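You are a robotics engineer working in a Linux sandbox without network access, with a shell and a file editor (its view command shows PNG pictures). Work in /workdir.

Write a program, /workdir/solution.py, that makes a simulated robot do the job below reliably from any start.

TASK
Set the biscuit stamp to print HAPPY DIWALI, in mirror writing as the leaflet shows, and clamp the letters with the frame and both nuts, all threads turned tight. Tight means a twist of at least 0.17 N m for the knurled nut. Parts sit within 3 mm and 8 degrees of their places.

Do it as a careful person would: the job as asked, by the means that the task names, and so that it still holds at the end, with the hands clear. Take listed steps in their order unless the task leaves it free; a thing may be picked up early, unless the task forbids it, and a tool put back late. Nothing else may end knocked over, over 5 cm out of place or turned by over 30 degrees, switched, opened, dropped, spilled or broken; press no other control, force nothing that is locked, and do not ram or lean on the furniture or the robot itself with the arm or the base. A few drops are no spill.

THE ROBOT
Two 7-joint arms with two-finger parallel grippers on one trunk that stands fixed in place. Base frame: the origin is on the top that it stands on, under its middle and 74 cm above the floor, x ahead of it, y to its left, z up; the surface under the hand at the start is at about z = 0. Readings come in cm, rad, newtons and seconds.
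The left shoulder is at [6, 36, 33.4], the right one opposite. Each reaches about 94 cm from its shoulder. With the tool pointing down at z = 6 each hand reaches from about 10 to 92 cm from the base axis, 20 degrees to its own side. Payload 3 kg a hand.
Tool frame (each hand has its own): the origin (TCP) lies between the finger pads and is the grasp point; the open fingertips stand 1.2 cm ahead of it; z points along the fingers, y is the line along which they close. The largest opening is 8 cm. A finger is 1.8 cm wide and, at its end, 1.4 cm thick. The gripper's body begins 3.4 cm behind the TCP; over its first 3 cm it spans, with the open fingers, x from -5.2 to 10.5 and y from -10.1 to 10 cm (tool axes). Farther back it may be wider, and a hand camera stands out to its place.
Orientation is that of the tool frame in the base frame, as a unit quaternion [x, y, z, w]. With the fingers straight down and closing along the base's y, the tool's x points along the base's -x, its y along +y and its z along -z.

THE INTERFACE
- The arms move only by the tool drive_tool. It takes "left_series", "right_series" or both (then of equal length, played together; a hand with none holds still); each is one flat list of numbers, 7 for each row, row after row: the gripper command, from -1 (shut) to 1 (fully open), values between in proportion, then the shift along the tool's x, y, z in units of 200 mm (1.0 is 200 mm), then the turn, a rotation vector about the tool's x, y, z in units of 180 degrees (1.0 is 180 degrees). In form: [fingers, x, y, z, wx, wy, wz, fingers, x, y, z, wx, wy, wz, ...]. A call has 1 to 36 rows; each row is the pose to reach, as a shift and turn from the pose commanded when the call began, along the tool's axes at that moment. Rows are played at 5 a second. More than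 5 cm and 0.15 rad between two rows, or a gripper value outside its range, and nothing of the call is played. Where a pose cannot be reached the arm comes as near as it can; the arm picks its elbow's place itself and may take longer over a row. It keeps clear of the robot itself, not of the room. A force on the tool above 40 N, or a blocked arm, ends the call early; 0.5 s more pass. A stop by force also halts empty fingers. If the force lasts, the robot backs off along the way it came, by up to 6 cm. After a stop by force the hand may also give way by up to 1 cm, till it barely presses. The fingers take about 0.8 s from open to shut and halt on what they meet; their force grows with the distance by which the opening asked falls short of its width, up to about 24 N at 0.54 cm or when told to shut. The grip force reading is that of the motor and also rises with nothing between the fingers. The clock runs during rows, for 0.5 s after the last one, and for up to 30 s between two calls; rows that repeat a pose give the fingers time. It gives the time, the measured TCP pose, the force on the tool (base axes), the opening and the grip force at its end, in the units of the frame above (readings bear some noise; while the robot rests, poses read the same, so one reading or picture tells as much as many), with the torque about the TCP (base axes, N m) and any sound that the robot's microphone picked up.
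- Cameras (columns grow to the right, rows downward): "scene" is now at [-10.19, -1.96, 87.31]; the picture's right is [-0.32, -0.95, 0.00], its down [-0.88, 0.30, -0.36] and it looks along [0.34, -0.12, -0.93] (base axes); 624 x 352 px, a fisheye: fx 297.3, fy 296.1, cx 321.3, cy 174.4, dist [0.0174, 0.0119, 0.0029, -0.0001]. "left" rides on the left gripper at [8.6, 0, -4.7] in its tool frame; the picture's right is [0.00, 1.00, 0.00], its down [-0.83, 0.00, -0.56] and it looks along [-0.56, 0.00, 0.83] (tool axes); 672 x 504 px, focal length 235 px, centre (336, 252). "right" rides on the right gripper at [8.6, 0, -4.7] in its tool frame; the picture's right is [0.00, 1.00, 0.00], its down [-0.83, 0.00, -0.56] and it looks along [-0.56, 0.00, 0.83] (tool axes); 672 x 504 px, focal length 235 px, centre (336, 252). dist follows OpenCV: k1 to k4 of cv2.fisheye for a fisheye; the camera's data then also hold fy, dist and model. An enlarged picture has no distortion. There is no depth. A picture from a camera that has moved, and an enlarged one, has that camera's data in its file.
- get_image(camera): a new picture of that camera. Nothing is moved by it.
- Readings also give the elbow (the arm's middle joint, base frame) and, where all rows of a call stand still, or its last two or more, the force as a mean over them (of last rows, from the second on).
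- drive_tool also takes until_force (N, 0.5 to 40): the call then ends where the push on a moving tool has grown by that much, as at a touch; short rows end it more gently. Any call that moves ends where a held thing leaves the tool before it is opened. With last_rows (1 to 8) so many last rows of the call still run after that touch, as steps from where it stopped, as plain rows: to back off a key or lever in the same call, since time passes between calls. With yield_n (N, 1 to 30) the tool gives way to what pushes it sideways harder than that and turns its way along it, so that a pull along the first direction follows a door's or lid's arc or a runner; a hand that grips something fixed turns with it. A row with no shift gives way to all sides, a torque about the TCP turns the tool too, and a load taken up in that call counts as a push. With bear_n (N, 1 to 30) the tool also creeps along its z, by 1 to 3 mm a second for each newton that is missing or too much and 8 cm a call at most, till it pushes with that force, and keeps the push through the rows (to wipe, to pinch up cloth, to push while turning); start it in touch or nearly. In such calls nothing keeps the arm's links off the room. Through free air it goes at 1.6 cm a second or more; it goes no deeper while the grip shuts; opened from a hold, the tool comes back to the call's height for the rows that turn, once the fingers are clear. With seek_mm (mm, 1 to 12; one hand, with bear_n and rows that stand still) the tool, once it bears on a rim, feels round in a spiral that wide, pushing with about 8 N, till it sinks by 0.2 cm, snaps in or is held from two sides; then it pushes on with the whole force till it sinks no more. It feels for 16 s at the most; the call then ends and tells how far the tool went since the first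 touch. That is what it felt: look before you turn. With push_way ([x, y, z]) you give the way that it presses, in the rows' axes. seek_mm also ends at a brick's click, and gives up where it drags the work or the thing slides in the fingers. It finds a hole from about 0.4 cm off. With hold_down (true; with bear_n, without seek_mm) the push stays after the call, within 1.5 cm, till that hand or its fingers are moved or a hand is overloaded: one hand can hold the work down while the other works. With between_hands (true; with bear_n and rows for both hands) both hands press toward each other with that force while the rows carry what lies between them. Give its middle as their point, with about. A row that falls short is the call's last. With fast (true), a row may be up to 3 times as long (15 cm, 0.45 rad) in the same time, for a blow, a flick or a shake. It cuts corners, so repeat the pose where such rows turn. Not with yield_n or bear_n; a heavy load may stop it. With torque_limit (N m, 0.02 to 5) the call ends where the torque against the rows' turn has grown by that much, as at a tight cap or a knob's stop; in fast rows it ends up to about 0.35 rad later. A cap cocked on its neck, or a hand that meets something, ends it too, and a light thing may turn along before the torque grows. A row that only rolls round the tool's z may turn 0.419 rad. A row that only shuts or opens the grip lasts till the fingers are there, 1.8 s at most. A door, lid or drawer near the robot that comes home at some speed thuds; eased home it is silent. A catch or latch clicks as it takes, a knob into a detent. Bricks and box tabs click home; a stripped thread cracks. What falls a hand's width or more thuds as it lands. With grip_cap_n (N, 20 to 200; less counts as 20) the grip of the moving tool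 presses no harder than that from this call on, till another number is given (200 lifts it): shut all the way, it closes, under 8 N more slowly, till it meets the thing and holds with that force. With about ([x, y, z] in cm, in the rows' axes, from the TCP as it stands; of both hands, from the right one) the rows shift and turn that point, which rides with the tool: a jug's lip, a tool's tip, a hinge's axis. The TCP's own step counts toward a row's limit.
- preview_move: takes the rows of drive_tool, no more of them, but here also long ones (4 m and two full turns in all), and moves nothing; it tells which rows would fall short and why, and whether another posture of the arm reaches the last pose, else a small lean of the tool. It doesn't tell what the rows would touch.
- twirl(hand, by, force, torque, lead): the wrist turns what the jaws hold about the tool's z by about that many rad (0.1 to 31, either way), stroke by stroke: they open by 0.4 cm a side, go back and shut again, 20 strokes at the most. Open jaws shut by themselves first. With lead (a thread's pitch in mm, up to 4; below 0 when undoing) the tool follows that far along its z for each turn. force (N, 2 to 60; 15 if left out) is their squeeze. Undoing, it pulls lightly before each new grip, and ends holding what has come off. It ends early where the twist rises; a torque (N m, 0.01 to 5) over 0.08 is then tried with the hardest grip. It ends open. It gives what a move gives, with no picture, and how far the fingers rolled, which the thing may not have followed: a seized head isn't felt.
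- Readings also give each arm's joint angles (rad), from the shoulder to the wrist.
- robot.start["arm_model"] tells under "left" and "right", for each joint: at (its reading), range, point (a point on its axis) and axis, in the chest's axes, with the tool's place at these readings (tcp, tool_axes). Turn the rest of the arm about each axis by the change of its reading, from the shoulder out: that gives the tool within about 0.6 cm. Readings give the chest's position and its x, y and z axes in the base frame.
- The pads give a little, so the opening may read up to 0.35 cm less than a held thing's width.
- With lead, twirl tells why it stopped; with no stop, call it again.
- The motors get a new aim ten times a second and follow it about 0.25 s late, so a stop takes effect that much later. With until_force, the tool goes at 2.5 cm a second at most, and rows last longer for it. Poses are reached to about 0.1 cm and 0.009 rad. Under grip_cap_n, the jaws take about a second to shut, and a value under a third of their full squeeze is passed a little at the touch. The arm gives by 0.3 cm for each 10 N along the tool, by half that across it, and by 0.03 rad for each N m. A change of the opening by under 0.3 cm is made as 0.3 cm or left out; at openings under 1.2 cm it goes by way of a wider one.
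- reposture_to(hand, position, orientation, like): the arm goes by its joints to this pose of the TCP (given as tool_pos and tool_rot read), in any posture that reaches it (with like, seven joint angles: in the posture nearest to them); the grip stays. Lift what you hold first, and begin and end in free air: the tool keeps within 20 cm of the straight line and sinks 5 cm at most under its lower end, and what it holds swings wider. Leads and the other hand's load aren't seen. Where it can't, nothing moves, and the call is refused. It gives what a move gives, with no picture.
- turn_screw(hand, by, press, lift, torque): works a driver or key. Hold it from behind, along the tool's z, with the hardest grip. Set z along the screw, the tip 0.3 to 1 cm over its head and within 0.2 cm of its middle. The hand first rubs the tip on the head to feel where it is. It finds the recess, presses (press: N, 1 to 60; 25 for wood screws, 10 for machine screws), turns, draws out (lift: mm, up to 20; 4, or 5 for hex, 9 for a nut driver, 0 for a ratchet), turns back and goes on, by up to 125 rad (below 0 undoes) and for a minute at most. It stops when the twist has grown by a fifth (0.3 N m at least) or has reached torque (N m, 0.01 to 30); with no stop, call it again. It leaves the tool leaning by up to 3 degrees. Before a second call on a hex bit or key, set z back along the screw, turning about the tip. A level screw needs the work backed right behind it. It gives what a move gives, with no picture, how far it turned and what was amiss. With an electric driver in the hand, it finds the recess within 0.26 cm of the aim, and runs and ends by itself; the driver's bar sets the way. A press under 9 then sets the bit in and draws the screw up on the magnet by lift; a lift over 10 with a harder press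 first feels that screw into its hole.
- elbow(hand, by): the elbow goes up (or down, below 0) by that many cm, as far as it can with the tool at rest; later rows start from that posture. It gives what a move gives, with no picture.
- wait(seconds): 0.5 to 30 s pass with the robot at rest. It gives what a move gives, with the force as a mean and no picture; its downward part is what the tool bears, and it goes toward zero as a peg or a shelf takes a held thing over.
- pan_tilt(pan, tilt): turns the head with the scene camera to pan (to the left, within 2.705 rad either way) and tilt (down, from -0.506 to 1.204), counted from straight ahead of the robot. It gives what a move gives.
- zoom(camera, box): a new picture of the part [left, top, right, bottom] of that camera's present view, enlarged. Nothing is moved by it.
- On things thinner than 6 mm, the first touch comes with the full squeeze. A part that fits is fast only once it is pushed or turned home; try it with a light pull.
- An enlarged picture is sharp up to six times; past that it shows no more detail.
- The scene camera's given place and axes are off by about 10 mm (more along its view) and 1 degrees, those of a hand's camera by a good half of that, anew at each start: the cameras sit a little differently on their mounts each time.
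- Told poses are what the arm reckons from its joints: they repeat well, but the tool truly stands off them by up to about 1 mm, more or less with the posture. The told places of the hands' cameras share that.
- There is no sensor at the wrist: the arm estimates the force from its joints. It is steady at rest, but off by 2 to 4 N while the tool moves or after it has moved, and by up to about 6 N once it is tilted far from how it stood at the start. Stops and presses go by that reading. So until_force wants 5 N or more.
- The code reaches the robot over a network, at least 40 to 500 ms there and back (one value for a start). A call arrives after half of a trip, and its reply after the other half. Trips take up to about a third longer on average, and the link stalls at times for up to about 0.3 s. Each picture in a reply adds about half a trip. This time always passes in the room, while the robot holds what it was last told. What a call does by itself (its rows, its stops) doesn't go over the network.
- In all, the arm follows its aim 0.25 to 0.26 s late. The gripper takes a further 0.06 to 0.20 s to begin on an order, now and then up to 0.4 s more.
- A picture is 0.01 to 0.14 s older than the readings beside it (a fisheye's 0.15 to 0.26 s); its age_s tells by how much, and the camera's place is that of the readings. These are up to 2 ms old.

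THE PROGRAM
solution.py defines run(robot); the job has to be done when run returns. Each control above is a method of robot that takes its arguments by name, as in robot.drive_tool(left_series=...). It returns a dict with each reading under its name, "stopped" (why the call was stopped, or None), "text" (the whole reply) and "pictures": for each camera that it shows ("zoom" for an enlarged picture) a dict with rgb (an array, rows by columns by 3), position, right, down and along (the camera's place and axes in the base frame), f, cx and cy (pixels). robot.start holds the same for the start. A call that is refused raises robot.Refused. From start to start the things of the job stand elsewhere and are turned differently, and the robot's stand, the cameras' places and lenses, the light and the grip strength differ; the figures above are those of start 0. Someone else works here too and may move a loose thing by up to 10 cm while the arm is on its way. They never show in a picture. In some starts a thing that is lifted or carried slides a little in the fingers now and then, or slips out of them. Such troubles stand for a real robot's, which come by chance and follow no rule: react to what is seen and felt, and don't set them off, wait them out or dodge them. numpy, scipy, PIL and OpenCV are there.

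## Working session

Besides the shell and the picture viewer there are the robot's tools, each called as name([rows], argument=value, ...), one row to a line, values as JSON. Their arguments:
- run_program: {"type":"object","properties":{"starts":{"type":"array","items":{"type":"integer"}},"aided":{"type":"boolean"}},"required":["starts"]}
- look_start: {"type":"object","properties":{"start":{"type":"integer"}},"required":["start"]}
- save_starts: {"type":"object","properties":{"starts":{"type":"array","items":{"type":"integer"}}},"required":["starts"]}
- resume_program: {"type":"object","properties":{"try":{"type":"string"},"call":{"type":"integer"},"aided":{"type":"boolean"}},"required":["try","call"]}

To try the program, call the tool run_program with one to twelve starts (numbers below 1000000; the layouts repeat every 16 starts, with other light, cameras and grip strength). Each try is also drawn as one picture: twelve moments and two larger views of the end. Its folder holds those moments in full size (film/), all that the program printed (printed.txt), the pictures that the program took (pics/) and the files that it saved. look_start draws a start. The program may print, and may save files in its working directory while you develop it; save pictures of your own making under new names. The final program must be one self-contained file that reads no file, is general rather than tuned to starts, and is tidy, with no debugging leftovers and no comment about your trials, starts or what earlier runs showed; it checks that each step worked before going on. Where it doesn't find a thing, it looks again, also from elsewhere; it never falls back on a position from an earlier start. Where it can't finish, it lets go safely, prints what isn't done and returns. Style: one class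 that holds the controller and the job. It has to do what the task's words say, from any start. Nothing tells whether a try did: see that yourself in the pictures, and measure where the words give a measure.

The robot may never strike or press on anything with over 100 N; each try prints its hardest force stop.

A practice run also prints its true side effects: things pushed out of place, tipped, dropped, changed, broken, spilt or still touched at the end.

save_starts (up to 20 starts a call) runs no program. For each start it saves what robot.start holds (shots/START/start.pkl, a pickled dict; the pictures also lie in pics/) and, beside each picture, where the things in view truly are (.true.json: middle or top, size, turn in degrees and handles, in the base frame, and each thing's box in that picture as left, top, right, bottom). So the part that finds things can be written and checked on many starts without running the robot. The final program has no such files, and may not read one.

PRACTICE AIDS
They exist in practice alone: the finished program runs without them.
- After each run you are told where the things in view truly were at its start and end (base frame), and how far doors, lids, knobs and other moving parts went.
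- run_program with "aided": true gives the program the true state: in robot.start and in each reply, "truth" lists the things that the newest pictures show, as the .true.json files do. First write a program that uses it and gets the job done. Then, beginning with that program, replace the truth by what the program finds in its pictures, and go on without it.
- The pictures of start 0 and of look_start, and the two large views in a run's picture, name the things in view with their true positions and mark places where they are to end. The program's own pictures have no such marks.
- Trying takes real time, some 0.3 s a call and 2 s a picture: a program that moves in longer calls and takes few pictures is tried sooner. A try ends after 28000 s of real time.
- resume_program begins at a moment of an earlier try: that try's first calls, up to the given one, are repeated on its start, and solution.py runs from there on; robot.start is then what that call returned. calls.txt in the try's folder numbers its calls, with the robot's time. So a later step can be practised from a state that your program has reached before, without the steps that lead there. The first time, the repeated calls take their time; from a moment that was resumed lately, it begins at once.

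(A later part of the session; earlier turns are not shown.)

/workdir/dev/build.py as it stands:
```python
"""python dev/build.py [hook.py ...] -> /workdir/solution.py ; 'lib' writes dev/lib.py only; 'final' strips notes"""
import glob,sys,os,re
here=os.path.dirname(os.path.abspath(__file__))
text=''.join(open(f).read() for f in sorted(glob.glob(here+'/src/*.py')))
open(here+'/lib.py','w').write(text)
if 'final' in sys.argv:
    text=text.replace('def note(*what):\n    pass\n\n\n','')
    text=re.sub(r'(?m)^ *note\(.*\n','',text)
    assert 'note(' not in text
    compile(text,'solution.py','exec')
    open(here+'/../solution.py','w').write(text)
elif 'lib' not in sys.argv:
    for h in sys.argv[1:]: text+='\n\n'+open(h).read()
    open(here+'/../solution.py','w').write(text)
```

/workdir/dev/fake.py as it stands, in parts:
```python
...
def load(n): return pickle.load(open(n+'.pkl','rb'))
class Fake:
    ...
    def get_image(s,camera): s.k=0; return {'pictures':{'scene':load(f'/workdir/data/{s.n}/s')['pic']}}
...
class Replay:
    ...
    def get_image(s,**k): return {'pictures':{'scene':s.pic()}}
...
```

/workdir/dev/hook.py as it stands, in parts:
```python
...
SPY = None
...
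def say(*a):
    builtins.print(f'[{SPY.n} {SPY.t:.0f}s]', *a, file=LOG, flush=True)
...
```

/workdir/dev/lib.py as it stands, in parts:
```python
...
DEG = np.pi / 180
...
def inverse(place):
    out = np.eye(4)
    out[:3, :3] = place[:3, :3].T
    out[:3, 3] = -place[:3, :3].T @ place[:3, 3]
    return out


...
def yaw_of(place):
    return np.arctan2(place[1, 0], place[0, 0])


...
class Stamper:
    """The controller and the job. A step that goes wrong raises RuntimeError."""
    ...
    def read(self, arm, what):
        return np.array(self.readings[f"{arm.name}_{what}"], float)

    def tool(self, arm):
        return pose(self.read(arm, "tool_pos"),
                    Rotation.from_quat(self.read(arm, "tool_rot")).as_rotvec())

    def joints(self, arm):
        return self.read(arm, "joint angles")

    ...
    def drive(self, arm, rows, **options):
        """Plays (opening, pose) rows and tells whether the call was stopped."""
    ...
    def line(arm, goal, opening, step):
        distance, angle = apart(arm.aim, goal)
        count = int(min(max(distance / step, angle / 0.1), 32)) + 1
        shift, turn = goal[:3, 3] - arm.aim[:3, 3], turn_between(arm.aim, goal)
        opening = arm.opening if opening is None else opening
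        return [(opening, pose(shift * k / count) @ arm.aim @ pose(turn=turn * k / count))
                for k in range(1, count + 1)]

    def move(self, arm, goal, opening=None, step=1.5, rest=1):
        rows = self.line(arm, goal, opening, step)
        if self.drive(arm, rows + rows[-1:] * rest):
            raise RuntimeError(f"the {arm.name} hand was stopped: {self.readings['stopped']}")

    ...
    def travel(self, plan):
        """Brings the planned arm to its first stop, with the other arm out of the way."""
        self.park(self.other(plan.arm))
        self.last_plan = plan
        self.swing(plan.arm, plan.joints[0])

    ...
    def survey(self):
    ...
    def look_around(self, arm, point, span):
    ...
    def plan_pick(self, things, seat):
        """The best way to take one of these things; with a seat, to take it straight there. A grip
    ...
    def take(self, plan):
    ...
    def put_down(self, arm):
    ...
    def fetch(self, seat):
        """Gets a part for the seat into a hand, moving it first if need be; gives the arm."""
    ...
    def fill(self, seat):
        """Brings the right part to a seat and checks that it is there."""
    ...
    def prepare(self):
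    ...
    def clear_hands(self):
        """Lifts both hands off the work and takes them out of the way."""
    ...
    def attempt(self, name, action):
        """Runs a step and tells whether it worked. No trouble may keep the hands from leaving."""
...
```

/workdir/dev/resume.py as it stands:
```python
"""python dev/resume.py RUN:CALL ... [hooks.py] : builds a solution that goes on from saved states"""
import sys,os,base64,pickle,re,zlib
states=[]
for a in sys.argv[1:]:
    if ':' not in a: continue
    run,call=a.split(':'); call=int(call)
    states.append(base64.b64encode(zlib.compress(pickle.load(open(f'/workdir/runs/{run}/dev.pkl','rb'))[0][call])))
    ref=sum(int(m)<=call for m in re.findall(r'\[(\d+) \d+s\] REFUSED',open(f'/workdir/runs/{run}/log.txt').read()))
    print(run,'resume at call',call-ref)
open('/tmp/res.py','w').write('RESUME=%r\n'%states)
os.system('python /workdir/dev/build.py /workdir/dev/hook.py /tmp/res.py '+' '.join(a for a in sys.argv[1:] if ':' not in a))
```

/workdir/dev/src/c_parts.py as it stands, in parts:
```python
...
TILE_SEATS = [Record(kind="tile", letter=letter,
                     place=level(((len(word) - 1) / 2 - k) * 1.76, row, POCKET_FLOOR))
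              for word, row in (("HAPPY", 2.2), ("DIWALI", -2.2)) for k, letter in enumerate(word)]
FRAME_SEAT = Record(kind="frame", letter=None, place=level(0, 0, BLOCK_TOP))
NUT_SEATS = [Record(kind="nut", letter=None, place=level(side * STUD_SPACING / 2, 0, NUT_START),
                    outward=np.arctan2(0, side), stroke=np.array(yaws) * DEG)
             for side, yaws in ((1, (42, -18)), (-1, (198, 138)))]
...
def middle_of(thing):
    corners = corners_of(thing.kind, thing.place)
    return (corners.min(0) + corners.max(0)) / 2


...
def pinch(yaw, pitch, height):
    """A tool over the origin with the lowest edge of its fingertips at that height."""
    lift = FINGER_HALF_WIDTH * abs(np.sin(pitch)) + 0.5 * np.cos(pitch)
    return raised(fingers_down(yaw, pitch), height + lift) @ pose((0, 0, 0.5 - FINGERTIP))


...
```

run_program(starts=[45,50,6,3], aided=true)

```text
start 45: the program ran to its end; ended at 413 s after 265 calls; force stops 0; side effects: none; picture: runs/041_start45/film.png
truly, at the start (base frame, cm): stamp block middle [31.8, 0.2, 1.9], turned -90.0 degrees; letter h tile middle [34.6, 29.3, 1.6], turned -90.0 degrees; letter p tile middle [13.1, 13.1, 1.2], turned 11.0 degrees; letter d tile middle [43.9, 19.0, 1.6], turned -98.0 degrees; letter i tile middle [16.9, 10.4, 1.2], turned -143.0 degrees; letter w tile middle [20.1, -23.9, 0.8], turned -2.0 degrees; letter a tile middle [34.6, 24.1, 1.6], turned -90.0 degrees; letter l tile middle [16.8, -29.8, 1.2], turned -70.0 degrees; letter i tile middle [42.1, 9.5, 1.2], turned 80.0 degrees; teal frame middle [39.8, -23.8, 2.3], turned -90.0 degrees; stamp leaflet middle [57.4, 1.9, 13.3], turned -90.0 degrees; letter e tile middle [40.8, 29.3, 1.6], turned -90.0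 degrees; frame tray middle [33.8, -23.8, 0.8], turned -90.0 degrees; letter tray middle [34.6, 24.1, 0.7], turned -90.0 degrees; napkin middle [26.5, 49.3, 2.0], its own corners [[27.4, 50.7, 0.1], [16.8, 43.7, 0.3], [16.5, 53.3, 0.8], [26.9, 46.8, 5.4]], 19% lying open
truly, at the end (base frame, cm): stamp block middle [31.9, 0.2, 1.9], turned -90.0 degrees; letter h tile middle [34.6, 29.3, 1.6], turned -90.0 degrees; letter a tile middle [22.9, -7.5, 1.2], turned -163.0 degrees; letter p tile middle [21.4, 2.1, 1.2], turned 152.0 degrees; letter p tile middle [13.1, 13.1, 1.2], turned 11.0 degrees; letter y tile middle [31.0, -21.6, 1.6], turned -90.0 degrees; letter d tile middle [43.9, 19.0, 1.6], turned -98.0 degrees; letter i tile middle [16.9, 10.4, 1.2], turned -143.0 degrees; letter w tile middle [20.1, -23.9, 0.8], turned -2.0 degrees; letter a tile middle [34.6, 24.1, 1.6], turned -90.0 degrees; letter l tile middle [16.8, -29.8, 1.2], turned -70.0 degrees; letter i tile middle [42.1, 9.5, 1.2], turned 80.0 degrees; teal frame middle [31.9, 0.3, 3.1], turned -90.0 degrees; knurled nut middle [31.9, 7.4, 3.9], turned -59.0 degrees; knurled nut middle [31.8, -7.0, 3.9], turned 166.0 degrees
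While placing the nut: the nut slid over its thread and has been turned over.
While placing the nut: the nut slid over its thread and has been turned over.

start 50: the program ran to its end; ended at 374 s after 253 calls; force stops 0; side effects: none; picture: runs/041_start50/film.png
truly, at the start (base frame, cm): stamp block middle [38.8, 4.1, 1.9], turned -83.0 degrees; letter h tile middle [38.8, 32.9, 1.6], turned -90.0 degrees; letter a tile middle [47.3, 26.7, 1.6], turned -26.0 degrees; letter p tile middle [49.0, 14.8, 1.2], turned 173.0 degrees; letter d tile middle [33.0, 43.0, 1.2], turned 168.0 degrees; letter w tile middle [25.4, -26.9, 1.2], turned -73.0 degrees; letter a tile middle [38.8, 27.7, 1.6], turned -90.0 degrees; letter l tile middle [40.1, -31.3, 1.2], turned -6.0 degrees; teal frame middle [44.8, -18.8, 2.3], turned -90.0 degrees; knurled nut middle [29.6, -10.3, 0.9], turned 57.0 degrees; stamp leaflet middle [63.3, 8.2, 13.3], turned -90.0 degrees; letter e tile middle [45.0, 32.9, 1.6], turned -90.0 degrees; napkin middle [31.5, 54.3, 2.0], its own corners [[32.4, 55.7, 0.1], [21.8, 48.7, 0.3], [21.5, 58.3, 0.8], [31.9, 51.8, 5.4]], 19% lying open; letter tray middle [38.8, 27.7, 0.7], turned -90.0 degrees; frame tray middle [38.8, -18.7, 0.8], turned -90.0 degrees; letter t tile middle [36.0, -21.0, 1.6], turned -90.0 degrees
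truly, at the end (base frame, cm): stamp block middle [38.8, 4.1, 1.9], turned -83.0 degrees; letter h tile middle [38.8, 32.9, 1.6], turned -90.0 degrees; letter a tile middle [47.3, 26.7, 1.6], turned -26.0 degrees; letter p tile middle [49.0, 14.8, 1.2], turned 173.0 degrees; letter p tile middle [9.6, 19.8, 1.2], turned -71.0 degrees; letter y tile middle [36.0, -16.6, 1.6], turned -90.0 degrees; letter d tile middle [33.0, 43.0, 1.2], turned 168.0 degrees; letter i tile middle [28.0, 6.4, 1.2], turned -117.0 degrees; letter w tile middle [25.4, -26.9, 1.2], turned -73.0 degrees; letter a tile middle [38.8, 27.7, 1.6], turned -90.0 degrees; letter l tile middle [40.1, -31.3, 1.2], turned -6.0 degrees; letter i tile middle [29.4, 14.7, 1.2], turned 93.0 degrees; teal frame middle [38.8, 4.1, 3.1], turned -83.0 degrees; knurled nut middle [39.7, -3.1, 3.9], turned 75.0 degrees; knurled nut middle [38.0, 11.2, 3.9], turned 11.0 degrees
While placing the nut: the nut slid over its thread and has been turned over.
While placing the nut: the nut slid over its thread and has been turned over.

start 6: the program ran to its end; ended at 397 s after 255 calls; force stops 0; side effects: none; picture: runs/041_start6/film.png
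truly, at the start (base frame, cm): stamp block middle [36.8, 5.2, 1.9], turned -90.0 degrees; letter h tile middle [40.0, 34.1, 1.6], turned -89.0 degrees; letter p tile middle [45.6, 12.2, 1.2], turned 60.0 degrees; letter y tile middle [36.0, -16.6, 1.6], turned -90.0 degrees; letter d tile middle [36.2, 35.6, 1.6], turned 169.0 degrees; letter a tile middle [40.1, 28.9, 1.6], turned -89.0 degrees; teal frame middle [32.6, -33.5, 1.7], turned -70.0 degrees; knurled nut middle [47.8, -13.7, 0.9], turned -145.0 degrees; stamp leaflet middle [63.3, 4.2, 13.3], turned -91.0 degrees; letter e tile middle [46.2, 34.2, 1.6], turned -89.0 degrees; letter tray middle [40.1, 28.9, 0.7], turned -89.0 degrees; frame tray middle [38.8, -18.8, 0.8], turned -90.0 degrees; letter t tile middle [36.0, -21.0, 1.6], turned -90.0 degrees; napkin middle [31.5, 54.3, 2.0], its own corners [[32.4, 55.7, 0.1], [21.8, 48.7, 0.3], [21.5, 58.3, 0.8], [31.9, 51.8, 5.4]], 19% lying open
truly, at the end (base frame, cm): stamp block middle [36.7, 5.1, 1.9], turned -90.0 degrees; letter h tile middle [40.0, 34.1, 1.6], turned -89.0 degrees; letter a tile middle [18.0, 22.0, 1.2], turned 177.0 degrees; letter p tile middle [45.6, 12.2, 1.2], turned 60.0 degrees; letter p tile middle [24.5, 17.9, 1.2], turned 159.0 degrees; letter y tile middle [36.0, -16.6, 1.6], turned -90.0 degrees; letter d tile middle [36.2, 35.6, 1.6], turned 169.0 degrees; letter i tile middle [27.5, 12.7, 1.2], turned 42.0 degrees; letter a tile middle [40.1, 28.9, 1.6], turned -89.0 degrees; letter l tile middle [25.0, -0.5, 1.2], turned 148.0 degrees; letter i tile middle [29.6, 34.2, 1.6], turned 1.0 degrees; teal frame middle [36.7, 5.1, 3.1], turned -90.0 degrees; knurled nut middle [36.8, -2.1, 3.9], turned -126.0 degrees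; knurled nut middle [36.7, 12.3, 3.9], turned -145.0 degrees
While placing the nut: the nut slid over its thread and has been turned over.
While placing the nut: the nut slid over its thread and has been turned over.

start 3: the program ran to its end; ended at 447 s after 258 calls; force stops 0; side effects: none; picture: runs/041_start3/film.png
truly, at the start (base frame, cm): stamp block middle [36.8, -4.8, 1.9], turned -90.0 degrees; letter h tile middle [38.8, 22.9, 1.6], turned -90.0 degrees; letter a tile middle [45.5, 31.3, 1.2], turned 132.0 degrees; letter p tile middle [23.9, 15.1, 1.2], turned 58.0 degrees; letter p tile middle [20.6, 6.3, 1.2], turned -53.0 degrees; letter y tile middle [36.0, -26.6, 1.6], turned -90.0 degrees; letter d tile middle [48.8, -14.6, 1.2], turned 36.0 degrees; letter i tile middle [46.3, 2.3, 1.2], turned -127.0 degrees; letter w tile middle [41.3, -37.7, 1.6], turned -5.0 degrees; letter a tile middle [38.8, 17.7, 1.6], turned -90.0 degrees; letter l tile middle [20.5, 1.4, 1.2], turned -131.0 degrees; letter i tile middle [26.5, -5.0, 1.2], turned -101.0 degrees; teal frame middle [24.7, -19.6, 1.5], turned 90.0 degrees; knurled nut middle [22.0, -37.3, 0.5], turned 168.0 degrees; knurled nut middle [48.7, -34.2, 0.9], turned -122.0 degrees; letter e tile middle [45.0, 22.9, 1.6], turned -90.0 degrees
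truly, at the end (base frame, cm): stamp block middle [36.9, -4.8, 1.9], turned -90.0 degrees; letter h tile middle [38.8, 22.9, 1.6], turned -90.0 degrees; letter a tile middle [45.5, 31.3, 1.2], turned 132.0 degrees; letter p tile middle [23.9, 15.1, 1.2], turned 58.0 degrees; letter p tile middle [20.6, 6.3, 1.2], turned -53.0 degrees; letter y tile middle [36.0, -26.6, 1.6], turned -90.0 degrees; letter d tile middle [48.8, -14.6, 1.2], turned 36.0 degrees; letter i tile middle [46.3, 2.3, 1.2], turned -127.0 degrees; letter w tile middle [41.3, -37.7, 1.6], turned -5.0 degrees; letter a tile middle [38.8, 17.7, 1.6], turned -90.0 degrees; letter l tile middle [20.5, 1.4, 1.2], turned -131.0 degrees; letter i tile middle [26.5, -5.0, 1.2], turned -101.0 degrees; teal frame middle [36.9, -4.7, 3.1], turned 91.0 degrees; knurled nut middle [36.9, -12.0, 3.9], turned -126.0 degrees; knurled nut middle [36.8, 2.4, 3.9], turned 7.0 degrees
While placing the nut: the nut slid over its thread and has been turned over.
While placing the nut: the nut slid over its thread and has been turned over.
```

```bash
cd /workdir; grep -h "handover\|insert\|REFUSED\|TEXT\|STOP\|plan None\|TOUCH" runs/041_start*/log.txt | cut -c1-130 | head -70; awk '/===== FLIP/{p++} p==2' runs/041_start50/log.txt | grep -v "seen\|block" | cut -c1-170 | head -32
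```

```text
[68 89s] insert (0, 0) h0.04 [0.03 0.01 0.04] [-2.2  0.5  3. ] True
[82 111s] REFUSED reposture_to it found no way there; nothing moved
[88 129s] handover 2.41 [-3.6  1.7 -1.1] [-0.7  2.6  1.5]
[114 177s] insert (0, 0) h-0.51 [ 0.01  0.03 -0.51] [0.6 0.1 2.4] True
[120 195s] handover 2.37 [-2.2  3.8 -1.3] [-2.7  3.3 -1.4]
[154 247s] insert (0, 0) h-0.03 [ 0.04 -0.02 -0.03] [-1.5  3.1  4.2] True
[159 254s] plan None
[163 268s] plan None
[186 318s] handover 2.37 [-0.2  2.7  2. ] [-3.6  2.2 -1.3]
[211 363s] insert (0, 0) h-0.53 [-0.02 -0.07 -0.53] [-0.7  0.7  2.6] True
[217 380s] handover 2.41 [-4.7  2.3 -0.5] [-1.3  3.2  2. ]
[252 436s] insert (0, 0) h-0.06 [ 0.01  0.01 -0.06] [0.  0.4 1.7] True
[67 75s] insert (0, 0) h0.02 [0.01 0.05 0.02] [1.  0.1 0.3] True
[87 111s] handover 2.4 [0.1 1.3 0.6] [ 0.3  4.1 -3.6]
[113 153s] insert (0, 0) h-0.50 [-0.08  0.   -0.5 ] [-0.6  0.5  0.2] True
[120 170s] handover 2.4 [ 2.3  3.7 -0.1] [1.4 2.  0. ]
[155 215s] insert (0, 0) h0.04 [ 0.07 -0.07  0.04] [ 0.   1.9 -0.5] True
[160 221s] plan None
[163 237s] plan None
[185 290s] handover 2.35 [1.6 1.  1.5] [-0.5  2.3 -5.2]
[211 330s] insert (0, 0) h0.33 [ 0.06 -0.04  0.33] [-1.5  0.9  0.8] True
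[215 335s] insert (0.09, 0) h-0.58 [ 0.01  0.07 -0.58] [0.3 0.2 2.8] False
[222 353s] handover 2.4 [6.2 1.4 0.5] [-2.9  1.  -4. ]
[257 400s] insert (0, 0) h0.06 [ 0.03 -0.03  0.06] [1.  0.9 1.3] True
[67 69s] insert (0, 0) h0.04 [0.06 0.08 0.04] [ 0.5 -0.9  1. ] True
[85 100s] handover 2.41 [-2.  2. -2.] [-1.6 -2.8 -2.2]
[110 138s] insert (0, 0) h-0.61 [-0.01 -0.   -0.61] [1.2 0.2 2.4] True
[117 155s] handover 2.38 [-1.2 -2.4 -1.2] [-1.2 -1.2  0.3]
[151 197s] insert (0, 0) h0.10 [ 0.03 -0.01  0.1 ] [ 0.   0.  -1.5] True
[156 203s] plan None
[160 219s] plan None
[182 269s] handover 2.38 [-2.2 -3.8 -0.3] [-0.9 -0.5 -2.6]
[207 306s] insert (0, 0) h-0.57 [-0.02  0.02 -0.57] [-1.4 -1.7  2.6] False
[213 322s] handover 2.38 [-2.6  0.1  0.3] [ 1.7 -1.9 -2.4]
[247 365s] insert (0, 0) h0.04 [0.01 0.03 0.04] [ 1.1 -0.2  1. ] True
[69 80s] insert (0, 0) h0.03 [-0.02 -0.03  0.03] [-1.4  1.3  0.6] True
[87 112s] handover 2.37 [-1.  -4.9 -1.4] [0.  1.9 1.6]
[112 152s] insert (0, 0) h-0.52 [ 0.03  0.01 -0.52] [-1.1 -1.8  5.3] False
[119 169s] handover 2.41 [-3.1  1.6 -0.6] [ 2.1 -1.7 -2.9]
[153 215s] insert (0, 0) h-0.02 [-0.    0.   -0.02] [0.2 0.5 0.9] True
[158 221s] plan None
[162 233s] plan None
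[184 282s] handover 2.37 [-1.2  1.2  0.7] [ 1.4 -3.   1.4]
[209 324s] insert (0, 0) h-0.55 [ 0.01  0.02 -0.55] [ 0.6 -0.1 -0.8] True
[215 341s] handover 2.41 [ 0.8 -3.4 -0.9] [-0.5  0.3 -0.8]
[249 388s] insert (0, 0) h-0.01 [-0.03  0.   -0.01] [-0.1 -0.5  0.3] True
[156 203s] ===== FLIP cpu13 pics47
[156 203s] plan None
[160 219s] tray [-0.16  0.1 ] 0.57
[160 219s] look left nut[ 29.49 -10.21   0.92]-0 q0.56 err[-0.11  0.09  0.02]
[160 219s] plan None
[163 234s] stop 0.5 [ 0.3 -0.8  1.3] stopped in row 11 (left hand): the force on the tool changed
[164 236s] stop 0.5 [ 0.  -1.7  0.6] stopped in row 4 (left hand): the force on the tool changed 
[171 245s] tray [ 0.12 -0.  ] 0.7
[171 245s] look left Y[ 35.93 -16.55   1.61]-90 q0.67 err[-0.07  0.05  0.01]-0; nut[ 32.45 -11.4    0.92]1 q0.62 err[-0.05  0.1   0.02]
[171 245s] plan left nut[ 32.45 -11.4    0.92]1 q0.62 cost-0.4 pitch-0 yaw111 open3.5 direct at hand
[175 251s] grip 2.41 2.49 23.1 [ 0.01 -0.02 -0.02] [0.3 0.1 2.1]
[182 269s] handover 2.38 [-2.2 -3.8 -0.3] [-0.9 -0.5 -2.6]
[189 284s] stop 0.5 [ 0.2 -2.1 -1.7] stopped in row 12 (right hand): the force on the tool change
[190 286s] stop 0.49 [-0.2 -1.9 -1.9] stopped in row 3 (right hand): the force on the tool changed
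[194 289s] tray [-0.02 -0.1 ] 0.67
[194 289s] look right nut[28.12 -1.88  0.52]-2 q0.68 err[0.02 0.02 0.02]
[194 289s] ===== placing the nut cpu34 pics50
[194 289s] plan right nut[28.12 -1.88  0.52]-2 q0.68 cost-0.5 pitch-0 yaw-132 open3.5 direct at hand
[198 294s] grip 2.41 2.49 23.5 [ 0.02 -0.01  0.05] [-0.4 -0.9  0.2]
[202 300s] load [-0.09 -0.03 -0.02] [-0.06  0.45 -0.1 ] q0.00 0.62  err[-0.    0.12  0.05]
[207 306s] insert (0, 0) h-0.57 [-0.02  0.02 -0.57] [-1.4 -1.7  2.6] False
[213 322s] handover 2.38 [-2.6  0.1  0.3] [ 1.7 -1.9 -2.4]
[215 326s] !! While placing the nut: the nut slid over its thread and has been turned over.
[215 326s] ===== recover cpu35 pics52
[226 334s] survey [38.88  4.11] err[0.08 0.01]-0.2 W[ 25.23 -26.71   1.22]-74 q0.97; P[49.11 14.9   1.22]173 q0.94; P[ 9.45 19.56  1.22]-69 q0.94; I[27.9   6.41  1.22]66 
[229 344s] stop 0.49 [-0.4 -0.1  1.1] stopped in row 12 (left hand): the force on the tool changed
[230 345s] stop 0.49 [-1.9  2.7  8.7] stopped in row 3 (left hand): the force on the tool changed 
[234 348s] look left I[27.93  6.53  1.21]63 q0.84 err[-0.07  0.13  0.01]0; nut[25.9   0.06  0.52]1 q0.66 err[-0.1   0.06  0.02]
[234 348s] ===== placing the nut cpu38 pics62
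[234 348s] plan left nut[25.9   0.06  0.52]1 q0.66 cost-0.8 pitch-0 yaw111 open3.5 direct at hand
[238 354s] grip 2.41 2.49 22.7 [ 0.   -0.01  0.01] [ 0.6 -0.3  1.6]
[242 360s] load [-0.06 -0.05 -0.06] [-0.04  0.6  -0.13] q0.00 0.74  err[-0.05 -0.01  0.05]
```

```bash
cd /workdir; cat > /tmp/job_rim.py <<'EOF'
def job(c):
    global ways_to_upright
    c.attempt("raising the hands", c.rise)
    c.prepare()
    c.seated += TILE_SEATS
    Stamper.inspect = lambda s: setattr(s, 'inspected', True)
    c.inspected = True
    c.attempt('frame', lambda: c.fill(FRAME_SEAT))
    real = ways_to_upright
    for seat, (p0, p1) in zip(NUT_SEATS, ((-34, 55), (55, -34))):
        def rim():
            global ways_to_upright
            arm = c.fetch(seat); c.put_down(arm)
            ways_to_upright = lambda kind, square: [(0, yaw, p0, 0, 0, 0.2) for yaw in range(0, 360, 15)]
            try:
                for _ in range(3):
                    things = [t for t in c.things if t.kind == 'nut' and t.close]
                    plan = c.plan_pick(things, None)
                    if plan.grip.at_hand: break
                    c.travel(plan); c.move(plan.arm, plan.stops[0], 3.5); c.look_around(plan.arm, middle_of(plan.grip.thing), 8)
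                c.take(plan)
            finally:
                ways_to_upright = real
            plan.arm.load.held = inverse(pinch(0, p1 * DEG, 0.2))
            c.put_down(plan.arm)
            c.survey()
        c.attempt('RIM', rim)
        for k in range(4):
            if c.attempt('placing the nut', lambda: c.fill(seat)): break
            c.attempt('recover', c.recover)
    c.clear_hands()
EOF
python dev/build.py dev/hook.py /tmp/job_rim.py
```

```text
(no output)
```

run_program(starts=[0,4,10], aided=true)

```text
start 0: the program ran to its end; ended at 291 s after 216 calls; force stops 0; side effects: none; picture: runs/042_start0/film.png
truly, at the start (base frame, cm): stamp block middle [38.3, -1.8, 1.9], turned -90.0 degrees; letter h tile middle [37.4, 29.3, 1.6], turned -90.0 degrees; letter a tile middle [49.2, 2.1, 1.2], turned -8.0 degrees; letter p tile middle [30.5, 22.1, 1.6], turned -21.0 degrees; letter y tile middle [36.0, -21.6, 1.6], turned -90.0 degrees; letter d tile middle [26.2, -4.2, 1.2], turned 49.0 degrees; letter i tile middle [47.0, 28.2, 1.6], turned 136.0 degrees; letter a tile middle [37.4, 24.1, 1.6], turned -90.0 degrees; letter l tile middle [25.0, -38.0, 1.2], turned -32.0 degrees; letter i tile middle [48.3, 7.8, 1.2], turned 30.0 degrees; teal frame middle [23.9, -27.5, 1.7], turned -1.0 degrees; knurled nut middle [44.1, -29.2, 0.9], turned -140.0 degrees; letter e tile middle [43.6, 29.3, 1.6], turned -90.0 degrees; stamp leaflet middle [62.1, -1.2, 13.3], turned -89.0 degrees; letter tray middle [37.4, 24.1, 0.7], turned -90.0 degrees; frame tray middle [38.8, -23.8, 0.8], turned -90.0 degrees
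truly, at the end (base frame, cm): stamp block middle [38.3, -1.9, 1.9], turned -91.0 degrees; letter h tile middle [37.4, 29.3, 1.6], turned -90.0 degrees; letter a tile middle [49.2, 2.1, 1.2], turned -8.0 degrees; letter p tile middle [30.5, 22.1, 1.6], turned -21.0 degrees; letter p tile middle [25.6, 11.0, 1.2], turned 112.0 degrees; letter y tile middle [36.0, -21.6, 1.6], turned -90.0 degrees; letter d tile middle [26.2, -4.2, 1.2], turned 49.0 degrees; letter i tile middle [47.0, 28.2, 1.6], turned 136.0 degrees; letter w tile middle [23.0, -15.3, 1.2], turned 172.0 degrees; letter a tile middle [37.4, 24.1, 1.6], turned -90.0 degrees; letter l tile middle [25.0, -38.0, 1.2], turned -32.0 degrees; letter i tile middle [48.3, 7.8, 1.2], turned 30.0 degrees; teal frame middle [38.3, -1.9, 3.1], turned -91.0 degrees; knurled nut middle [38.2, -9.1, 3.9], turned 29.0 degrees; knurled nut middle [38.4, 5.3, 3.9], turned -29.0 degrees
While RIM: 'NoneType' object has no attribute 'grip'.
EXC

start 4: the program ran to its end; ended at 309 s after 213 calls; force stops 1, the hardest at 40 N; side effects: none; picture: runs/042_start4/film.png
truly, at the start (base frame, cm): stamp block middle [35.7, 6.3, 1.9], turned -83.0 degrees; letter h tile middle [38.8, 32.9, 1.6], turned -90.0 degrees; letter a tile middle [19.8, 9.0, 1.2], turned -40.0 degrees; letter p tile middle [45.7, 41.6, 1.2], turned 119.0 degrees; letter d tile middle [48.7, 13.8, 1.2], turned 115.0 degrees; letter w tile middle [20.5, -19.5, 1.2], turned -160.0 degrees; letter a tile middle [38.8, 27.7, 1.6], turned -90.0 degrees; letter l tile middle [48.1, 8.6, 1.2], turned -96.0 degrees; letter i tile middle [22.4, 27.0, 1.2], turned 4.0 degrees; teal frame middle [52.1, -25.4, 1.9], turned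 160.0 degrees; knurled nut middle [51.7, -19.4, 0.5], turned 98.0 degrees; knurled nut middle [46.9, -1.2, 0.5], turned -61.0 degrees; stamp leaflet middle [62.5, 7.2, 13.3], turned -91.0 degrees; letter e tile middle [45.0, 32.9, 1.6], turned -90.0 degrees; letter tray middle [38.8, 27.7, 0.7], turned -90.0 degrees; frame tray middle [38.8, -18.8, 0.8], turned -90.0 degrees
truly, at the end (base frame, cm): stamp block middle [35.7, 6.3, 1.9], turned -83.0 degrees; letter h tile middle [38.8, 32.9, 1.6], turned -90.0 degrees; letter p tile middle [23.9, 17.4, 1.2], turned 163.0 degrees; letter p tile middle [45.7, 41.6, 1.2], turned 119.0 degrees; letter y tile middle [36.0, -16.6, 1.6], turned -90.0 degrees; letter d tile middle [48.7, 13.8, 1.2], turned 115.0 degrees; letter i tile middle [20.4, 34.5, 1.2], turned 124.0 degrees; letter w tile middle [20.5, -19.5, 1.2], turned -160.0 degrees; letter a tile middle [38.8, 27.7, 1.6], turned -90.0 degrees; letter l tile middle [48.1, 8.6, 1.2], turned -96.0 degrees; letter i tile middle [22.4, 27.0, 1.2], turned 4.0 degrees; teal frame middle [35.7, 6.3, 3.1], turned -83.0 degrees; knurled nut middle [34.8, 13.4, 3.9], turned 14.0 degrees; knurled nut middle [36.6, -0.8, 3.9], turned 144.0 degrees
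While RIM: 'NoneType' object has no attribute 'grip'.
EXC

start 10: the program ran to its end; ended at 295 s after 211 calls; force stops 0; side effects: none; picture: runs/042_start10/film.png
truly, at the start (base frame, cm): stamp block middle [36.8, 5.2, 1.9], turned -90.0 degrees; letter h tile middle [38.9, 33.9, 1.6], turned -89.0 degrees; letter a tile middle [33.6, 32.6, 1.6], turned 124.0 degrees; letter p tile middle [46.3, 11.3, 1.2], turned -135.0 degrees; letter p tile middle [15.3, 10.5, 1.2], turned -53.0 degrees; letter y tile middle [36.0, -16.6, 1.6], turned -90.0 degrees; letter d tile middle [22.1, 15.1, 1.2], turned 99.0 degrees; letter i tile middle [25.6, 43.8, 1.2], turned -84.0 degrees; letter w tile middle [14.8, 1.4, 1.2], turned 159.0 degrees; letter a tile middle [39.0, 28.7, 1.6], turned -89.0 degrees; letter l tile middle [26.8, 10.6, 1.2], turned 47.0 degrees; letter i tile middle [12.3, 25.1, 1.2], turned -30.0 degrees; teal frame middle [33.6, -29.1, 2.1], turned -6.0 degrees; knurled nut middle [42.7, -18.8, 0.9], turned 172.0 degrees; knurled nut middle [46.6, 2.1, 0.5], turned -56.0 degrees; stamp leaflet middle [62.7, 4.5, 13.3], turned -89.0 degrees
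truly, at the end (base frame, cm): stamp block middle [36.7, 5.2, 1.9], turned -90.0 degrees; letter h tile middle [38.9, 33.9, 1.6], turned -89.0 degrees; letter a tile middle [33.6, 32.6, 1.6], turned 124.0 degrees; letter p tile middle [46.3, 11.3, 1.2], turned -135.0 degrees; letter p tile middle [15.3, 10.5, 1.2], turned -53.0 degrees; letter y tile middle [36.0, -16.6, 1.6], turned -90.0 degrees; letter d tile middle [22.1, 15.1, 1.2], turned 99.0 degrees; letter i tile middle [25.6, 43.8, 1.2], turned -84.0 degrees; letter w tile middle [14.8, 1.4, 1.2], turned 159.0 degrees; letter a tile middle [39.0, 28.7, 1.6], turned -89.0 degrees; letter l tile middle [26.8, 10.6, 1.2], turned 47.0 degrees; letter i tile middle [12.3, 25.1, 1.2], turned -30.0 degrees; teal frame middle [36.7, 5.2, 3.1], turned 89.0 degrees; knurled nut middle [36.7, -2.0, 3.9], turned 175.0 degrees; knurled nut middle [36.8, 12.4, 3.9], turned 145.0 degrees
While placing the nut: the nut slipped out of the right hand.
While RIM: 'NoneType' object has no attribute 'grip'.
EXC
```

```bash
cd /workdir; for s in 0 4 10; do echo "## $s"; awk '/===== RIM/{p++} p>=1' runs/042_start$s/log.txt | grep "=====\|look\|plan \|grip\|!!\|insert\|survey\|STOP\|TEXT" | sed -E 's/[A-Z]\[[^;]*; //g' | cut -c1-150 | head -34; done
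```

```text
## 0
[73 85s] ===== RIM cpu6 pics30
[73 85s] plan left nut[ 35.13 -29.98   0.92]1 q0.90 cost1.6 pitch0 yaw121 open3.5 direct 
[76 89s] look left nut[ 35.11 -30.27   0.92]-0 q0.75 err[ 0.11 -0.17  0.02]
[76 89s] plan left nut[ 35.11 -30.27   0.92]-0 q0.75 cost0.4 pitch-0 yaw120 open3.5 direct at hand
[80 95s] grip 2.41 2.5 24.2 [ 0.03  0.02 -0.01] [-0.9  1.1  0.6]
[89 109s] look left nut[27.9   1.95  0.52]-0 q0.69 err[ 0.   -0.15  0.02]
[93 117s] look left nut[27.99  2.08  0.5 ]-0 q0.88 err[ 0.09 -0.02  0.  ]
[97 123s] grip 2.38 2.5 23.6 [ 0.04 -0.03  0.04] [-0.3  1.2  1.2]
[107 142s] look left nut[21.02  4.52  1.25]-121 tilt90 q0.52 err[ 0.12 -0.08  0.05]
[117 145s] survey [38.27 -1.78] err[-0.03  0.02]-0.0 nut[ 44.27 -29.09   0.92]-0 q0.90; nut[20.91  4.49  1.25]-123 tilt90 q0.75
[117 145s] ===== placing the nut cpu11 pics43
[117 145s] plan right nut[ 44.27 -29.09   0.92]-0 q0.90 cost1.3 pitch-0 yaw90 open3.5 direct 
[120 154s] look right nut[ 44.08 -29.28   0.92]-1 q0.70 err[-0.02 -0.08  0.02]
[120 154s] plan right nut[ 44.08 -29.28   0.92]-1 q0.70 cost0.1 pitch-0 yaw79 open3.5 direct at hand
[124 160s] grip 2.34 2.49 24.2 [0.04 0.1  0.03] [-0.7  4.2  0.5]
[133 175s] insert (0, 0) h0.04 [ 0.02 -0.03  0.04] [-2.6  1.9  3.1] True
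[138 181s] ===== RIM cpu12 pics47
[138 181s] plan right nut[20.91  4.49  1.25]-123 tilt90 q0.75 cost5.1 pitch38 yaw-33 open3.5 STAGE 
[142 186s] look right 
[152 189s] survey [38.27 -1.82] err[-0.03 -0.02]-0.0 nut[20.92  4.48  1.25]-123 tilt90 q0.75
[152 189s] plan right nut[20.92  4.48  1.25]-123 tilt90 q0.75 cost5.0 pitch38 yaw-33 open3.5 STAGE 
[155 197s] look right nut[20.75  4.62  1.25]-121 tilt90 q0.30 err[-0.15  0.02  0.05]
[155 197s] plan right nut[20.75  4.62  1.25]-121 tilt90 q0.30 cost8.7 pitch0 yaw149 open3.5 STAGE 
[159 203s] look right nut[20.98  4.55  1.24]-120 tilt90 q0.53 err[ 0.08 -0.05  0.04]
[159 203s] plan left nut[20.98  4.55  1.24]-120 tilt90 q0.53 cost4.8 pitch38 yaw-30 open3.5 STAGE 
[164 213s] look left nut[20.96  4.39  1.25]60 tilt90 q0.38 err[ 0.06 -0.21  0.05]
[164 213s] plan left nut[20.96  4.39  1.25]60 tilt90 q0.38 cost0.4 pitch45 yaw150 open3.5 STAGE 
[167 218s] look left nut[20.95  4.43  1.25]59 tilt90 q0.59 err[ 0.05 -0.17  0.05]
[167 218s] plan left nut[20.95  4.43  1.25]59 tilt90 q0.59 cost-1.0 pitch45 yaw149 open3.5 STAGE at hand
[171 224s] grip 2.38 2.5 24.1 [-0.03 -0.    0.01] [-2.6  0.9 -0.2]
[181 242s] look left nut[25.72  4.31  0.51]0 q0.97 err[ 0.02 -0.09  0.01]
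[181 242s] plan left nut[25.72  4.31  0.51]0 q0.97 cost0.7 pitch0 yaw0 open3.5 direct 
[184 246s] look left nut[25.67  4.29  0.52]0 q0.88 err[-0.03 -0.11  0.02]
[184 246s] plan left nut[25.67  4.29  0.52]0 q0.88 cost-0.5 pitch-0 yaw0 open3.5 direct at hand
## 4
[74 88s] ===== RIM cpu6 pics30
[74 88s] plan right nut[47.   -1.24  0.52]1 q0.94 cost0.6 pitch0 yaw151 open3.5 direct 
[77 95s] look right nut[46.99 -1.31  0.52]-0 q0.71 err[ 0.09 -0.11  0.02]
[77 95s] plan right nut[46.99 -1.31  0.52]-0 q0.71 cost0.0 pitch-0 yaw150 open3.5 direct at hand
[81 101s] grip 2.4 2.5 40.8 [ 0.   -0.03 -0.01] [-0.9  0.6  1.5]
[91 115s] look right nut[26.   -0.08  0.52]-0 q0.82 err[ 0.1  -0.08  0.02]
[95 125s] look left nut[25.88  0.09  0.51]0 q0.86 err[-0.02  0.09  0.01]
[99 132s] grip 2.33 2.5 41.1 [-0.03 -0.01  0.06] [ 1.  -0.3  0.6]
[110 150s] look left nut[26.69  1.06  1.25]150 tilt90 q0.75 err[-0.01 -0.04 -0.05]
[120 153s] survey [35.76  6.22] err[ 0.06 -0.08]-0.2 nut[ 51.87 -19.46   0.52]1 q0.82; nut[26.63  1.06  1.25]-31 tilt90 q0.72
[120 153s] ===== placing the nut cpu10 pics43
[120 153s] plan right nut[ 51.87 -19.46   0.52]1 q0.82 cost1.6 pitch10 yaw1 open3.5 direct 
[124 164s] look right nut[ 51.66 -19.45   0.52]-5 q0.62 err[-0.04 -0.05  0.02]
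[124 164s] plan left nut[26.63  1.06  1.25]-31 tilt90 q0.72 cost0.5 pitch45 yaw59 open3.5 STAGE 
[129 175s] look left nut[26.67  1.08  1.25]-31 tilt90 q0.67 err[-0.03 -0.02 -0.05]
[129 175s] plan left nut[26.67  1.08  1.25]-31 tilt90 q0.67 cost-0.8 pitch45 yaw59 open3.5 STAGE at hand
[133 181s] grip 2.35 2.5 41.3 [ 0.03 -0.04  0.06] [1.  2.3 0.6]
[142 198s] look left nut[26.06  0.78  0.4 ]-178 q0.83 err[-0.04  0.18 -0.1 ]
[142 198s] plan left nut[26.06  0.78  0.4 ]-178 q0.83 cost1.1 pitch-7 yaw-48 open3.5 direct 
[145 201s] look left nut[25.95  0.65  0.39]-178 q0.81 err[-0.15  0.05 -0.11]
[145 201s] plan left nut[25.95  0.65  0.39]-178 q0.81 cost-0.1 pitch-7 yaw-48 open3.5 direct at hand
[149 207s] grip 2.4 2.49 40.7 [ 0.   -0.03  0.04] [0.9 1.  2.2]
[158 222s] insert (0, 0) h0.07 [0.01 0.07 0.07] [1.2 2.4 1.9] True
[163 228s] ===== RIM cpu12 pics50
[163 228s] plan None
[176 254s] look right nut[ 53.93 -19.39   0.52]0 q0.89 err[0.03 0.01 0.02]
[176 254s] plan right nut[ 53.93 -19.39   0.52]0 q0.89 cost1.1 pitch-0 yaw-100 open3.5 direct at hand
[180 261s] grip 2.35 2.49 41.2 [-0.   -0.04 -0.01] [1.4 1.2 1. ]
[191 277s] look right nut[26.    0.05  0.52]-1 q0.75 err[-0.    0.05  0.02]
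[191 277s] !! While RIM: 'NoneType' object has no attribute 'grip'.
    if plan.grip.at_hand: break
AttributeError: 'NoneType' object has no attribute 'grip'
[191 277s] ===== placing the nut cpu17 pics52
[191 277s] plan right nut[26.    0.05  0.52]-1 q0.75 cost0.6 pitch-0 yaw-1 open3.5 direct 
## 10
[72 89s] ===== RIM cpu6 pics30
[72 89s] plan left nut[46.7   2.16  0.52]2 q0.94 cost0.3 pitch-0 yaw152 open3.5 direct 
[75 92s] look left nut[46.82  2.07  0.52]2 q0.58 err[ 0.22 -0.03  0.02]
[75 92s] plan left nut[46.82  2.07  0.52]2 q0.58 cost-0.8 pitch-0 yaw152 open3.5 direct at hand
[79 98s] grip 2.42 2.5 24.5 [ 0.01 -0.01 -0.  ] [ 2.  -0.8  1.7]
[89 112s] look left nut[26.07  0.12  0.52]0 q0.57 err[ 0.17 -0.08  0.02]
[93 123s] look right nut[25.95  0.06  0.51]2 q0.85 err[ 0.05 -0.14  0.01]
[97 129s] grip 2.4 2.5 23.8 [ 0.06  0.01 -0.05] [ 0.7 -1.4  0.2]
[108 147s] look right nut[26.82  0.75  1.25]118 tilt90 q0.61 err[ 0.02  0.05 -0.05]
[119 152s] survey [36.78  5.21] err[-0.02  0.01]-0.0 nut[ 42.73 -18.73   0.92]1 q0.92; nut[26.74  0.78  1.25]-59 tilt90 q0.86
[119 152s] ===== placing the nut cpu9 pics43
[119 152s] plan right nut[ 42.73 -18.73   0.92]1 q0.92 cost0.9 pitch-0 yaw91 open3.5 direct 
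[122 162s] look right nut[ 42.68 -18.85   0.92]-2 q0.82 err[-0.02 -0.05  0.02]
[122 162s] plan right nut[ 42.68 -18.85   0.92]-2 q0.82 cost0.3 pitch-10 yaw98 open3.5 direct at hand
[126 170s] grip 2.36 2.49 24.0 [ 0.02  0.06 -0.04] [ 0.1 -1.1 -0.1]
[127 171s] TEXT right joints allow a turn about the tool's z of: [0.873, -6.283] stopped in row 4 (right hand): the held thing left the tool; the comm
[127 171s] !! While placing the nut: the nut slipped out of the right hand.
[127 171s] ===== recover cpu10 pics44
[138 177s] survey [36.78  5.22] err[-0.02  0.02]-0.0 nut[ 42.73 -18.82   0.92]3 q0.92; nut[26.73  0.79  1.25]-58 tilt90 q0.87
[138 177s] ===== placing the nut cpu12 pics53
[138 177s] plan right nut[ 42.73 -18.82   0.92]3 q0.92 cost1.2 pitch0 yaw-107 open3.5 direct 
[141 186s] look right nut[ 42.67 -18.9    0.92]0 q0.91 err[-0.03 -0.    0.02]
[141 186s] plan right nut[ 42.67 -18.9    0.92]0 q0.91 cost0.2 pitch-0 yaw-110 open3.5 direct at hand
[145 192s] grip 2.36 2.49 23.8 [ 0.03 -0.02  0.03] [ 0.  -0.4 -1.4]
[154 204s] insert (0, 0) h0.02 [-0.03 -0.07  0.02] [-0.4 -1.6  0.8] True
[159 210s] ===== RIM cpu13 pics57
[159 210s] plan left nut[26.73  0.79  1.25]-58 tilt90 q0.87 cost0.7 pitch45 yaw32 open3.5 STAGE 
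[163 217s] look left nut[27.03  0.83  1.25]-60 tilt90 q0.57 err[ 0.23  0.13 -0.05]
[163 217s] plan left nut[27.03  0.83  1.25]-60 tilt90 q0.57 cost-0.3 pitch45 yaw30 open3.5 STAGE at hand
[167 223s] grip 2.38 2.5 23.8 [ 0.03 -0.07 -0.04] [2.1 1.5 2.1]
[176 240s] look left nut[26.47  0.26  0.52]0 q0.83 err[0.27 0.16 0.02]
[176 240s] plan left nut[26.47  0.26  0.52]0 q0.83 cost0.8 pitch-10 yaw-110 open3.5 direct at hand
[180 248s] grip 2.42 2.49 23.7 [ 0.03 -0.    0.01] [ 1.4 -0.9  3.5]
[189 262s] look left nut[26.09  0.08  0.52]-0 q0.68 err[0.09 0.18 0.02]
```

```bash
cd /workdir; grep -n -i "stop" runs/042_start4/calls.txt | cut -c1-200 | head -20; sed -n '/^\[163 /,/^\[176 /p' runs/042_start4/log.txt | cut -c1-200; grep " stop " runs/042_start4/log.txt | cut -c1-130; sed -n '/^\[124 /,/^\[129 /p' runs/042_start4/log.txt | cut -c1-250;
```

```text
[163 228s] block [ 0.08  0.07 -0.  ] -0.19 q1.00 err[ 0.05 -0.01]-0.2
[163 228s] seen nut [ 0.01 -0.01  0.01] 0.85
[163 228s] ===== RIM cpu12 pics50
[163 228s] plan None
[167 242s] stop 0.53 [0.  1.8 1.1] stopped in row 11 (right hand): the force on the tool change
[168 244s] stop 0.54 [0.  1.6 1.1] stopped in row 3 (right hand): the force on the tool changed
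[170 246s] stop 3.1 [1.7 0.9 1.4] stopped in row 4 (right hand): the force on the tool passed 
[176 254s] tray [-0.03  0.  ] 0.84
[70 84s] stop 0.38 [-0.3  0.   1.8] stopped in row 18 (right hand): the force on the tool change
[86 110s] stop 0.49 [-0.2  1.   2.7] stopped in row 12 (right hand): the force on the tool change
[87 111s] stop 0.49 [-0.4  0.7  3.3] stopped in row 3 (right hand): the force on the tool changed
[105 145s] stop 0.38 [0.7 0.8 0.4] stopped in row 13 (left hand): the force on the tool changed
[106 146s] stop 0.37 [0.7 2.7 2.4] stopped in row 2 (left hand): the force on the tool changed 
[137 193s] stop 0.39 [0.6 0.8 2.7] stopped in row 13 (left hand): the force on the tool changed
[138 194s] stop 0.39 [0.8 1.2 2.3] stopped in row 2 (left hand): the force on the tool changed 
[158 222s] stop 0.86 [1.2 2.4 1.9] stopped in row 6 (left hand): the force on the tool changed 
[167 242s] stop 0.53 [0.  1.8 1.1] stopped in row 11 (right hand): the force on the tool change
[168 244s] stop 0.54 [0.  1.6 1.1] stopped in row 3 (right hand): the force on the tool changed
[170 246s] stop 3.1 [1.7 0.9 1.4] stopped in row 4 (right hand): the force on the tool passed 
[186 272s] stop 0.48 [ 0.1  1.4 -0.2] stopped in row 13 (right hand): the force on the tool change
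[187 273s] stop 0.48 [0.  1.3 0.7] stopped in row 3 (right hand): the force on the tool changed
[207 300s] stop 0.78 [-0.3 -0.1  0.9] stopped in row 7 (right hand): the force on the tool changed
[124 164s] tray [ 0.21 -0.  ] 0.53
[124 164s] look right nut[ 51.66 -19.45   0.52]-5 q0.62 err[-0.04 -0.05  0.02]
[124 164s] plan left nut[26.63  1.06  1.25]-31 tilt90 q0.72 cost0.5 pitch45 yaw59 open3.5 STAGE 
[129 175s] look left nut[26.67  1.08  1.25]-31 tilt90 q0.67 err[-0.03 -0.02 -0.05]
```

```bash
cd /workdir; grep -l "tool passed" runs/*/log.txt; cat > /tmp/job_drag.py <<'EOF'
def job(c):
    real = Stamper.feel
    def feel(s, arm, goal, step=0.45, force=7.0, near=0.15):
        if force != 15: return real(s, arm, goal, step, force, near)
        say('drag', arm.name, s.tool(arm)[:3, 3], goal[:3, 3], s.joints(arm), s.read(arm, 'elbow'), s.walls.ravel(), np.degrees(yaw_of(goal)))
        for row in s.line(arm, goal, None, 0.3):
            s.drive(arm, [row], until_force=15)
            say(s.tool(arm)[:3, 3], s.read(arm, 'force'), s.read(arm, 'elbow'), s.readings['stopped'])
        SPY.get_image(camera='scene')
        return False
    Stamper.feel = feel
    c.fetch(NUT_SEATS[1])
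EOF
python dev/resume.py 042_start4:163 /tmp/job_drag.py
```

```text
runs/042_start4/log.txt
042_start4 resume at call 162
```

resume_program(try="042_start4", call=162, aided=true)

```text
start 4: the program ran to its end; ended at 271 s after 31 calls; force stops 0; side effects: stamp nut is still touched; picture: runs/043_start4/film.png
truly, at the start (base frame, cm): stamp block middle [35.7, 6.3, 1.9], turned -83.0 degrees; letter h tile middle [38.8, 32.9, 1.6], turned -90.0 degrees; letter a tile middle [19.8, 9.0, 1.2], turned -40.0 degrees; letter p tile middle [45.7, 41.6, 1.2], turned 119.0 degrees; letter d tile middle [48.7, 13.8, 1.2], turned 115.0 degrees; letter w tile middle [20.5, -19.5, 1.2], turned -160.0 degrees; letter a tile middle [38.8, 27.7, 1.6], turned -90.0 degrees; letter l tile middle [48.1, 8.6, 1.2], turned -96.0 degrees; letter i tile middle [22.4, 27.0, 1.2], turned 4.0 degrees; teal frame middle [52.1, -25.4, 1.9], turned 160.0 degrees; knurled nut middle [51.7, -19.4, 0.5], turned 98.0 degrees; knurled nut middle [46.9, -1.2, 0.5], turned -61.0 degrees; stamp leaflet middle [62.5, 7.2, 13.3], turned -91.0 degrees; letter e tile middle [45.0, 32.9, 1.6], turned -90.0 degrees; letter tray middle [38.8, 27.7, 0.7], turned -90.0 degrees; frame tray middle [38.8, -18.8, 0.8], turned -90.0 degrees
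truly, at the end (base frame, cm): stamp block middle [35.8, 6.3, 1.9], turned -83.0 degrees; letter h tile middle [38.8, 32.9, 1.6], turned -90.0 degrees; letter a tile middle [19.8, 9.0, 1.2], turned -40.0 degrees; letter p tile middle [23.9, 17.4, 1.2], turned 163.0 degrees; letter p tile middle [45.7, 41.6, 1.2], turned 119.0 degrees; letter y tile middle [36.0, -16.6, 1.6], turned -90.0 degrees; letter d tile middle [48.7, 13.8, 1.2], turned 115.0 degrees; letter i tile middle [20.4, 34.5, 1.2], turned 124.0 degrees; letter w tile middle [20.5, -19.5, 1.2], turned -160.0 degrees; letter a tile middle [38.8, 27.7, 1.6], turned -90.0 degrees; letter l tile middle [48.1, 8.6, 1.2], turned -96.0 degrees; letter i tile middle [22.4, 27.0, 1.2], turned 4.0 degrees; teal frame middle [35.7, 6.3, 3.1], turned -83.0 degrees; knurled nut middle [54.8, -19.4, 6.5], turned 98.0 degrees; knurled nut middle [36.6, -0.8, 3.9], turned 146.0 degrees; frame tray middle [38.8, -18.8, 0.8], turned -90.0 degrees
```

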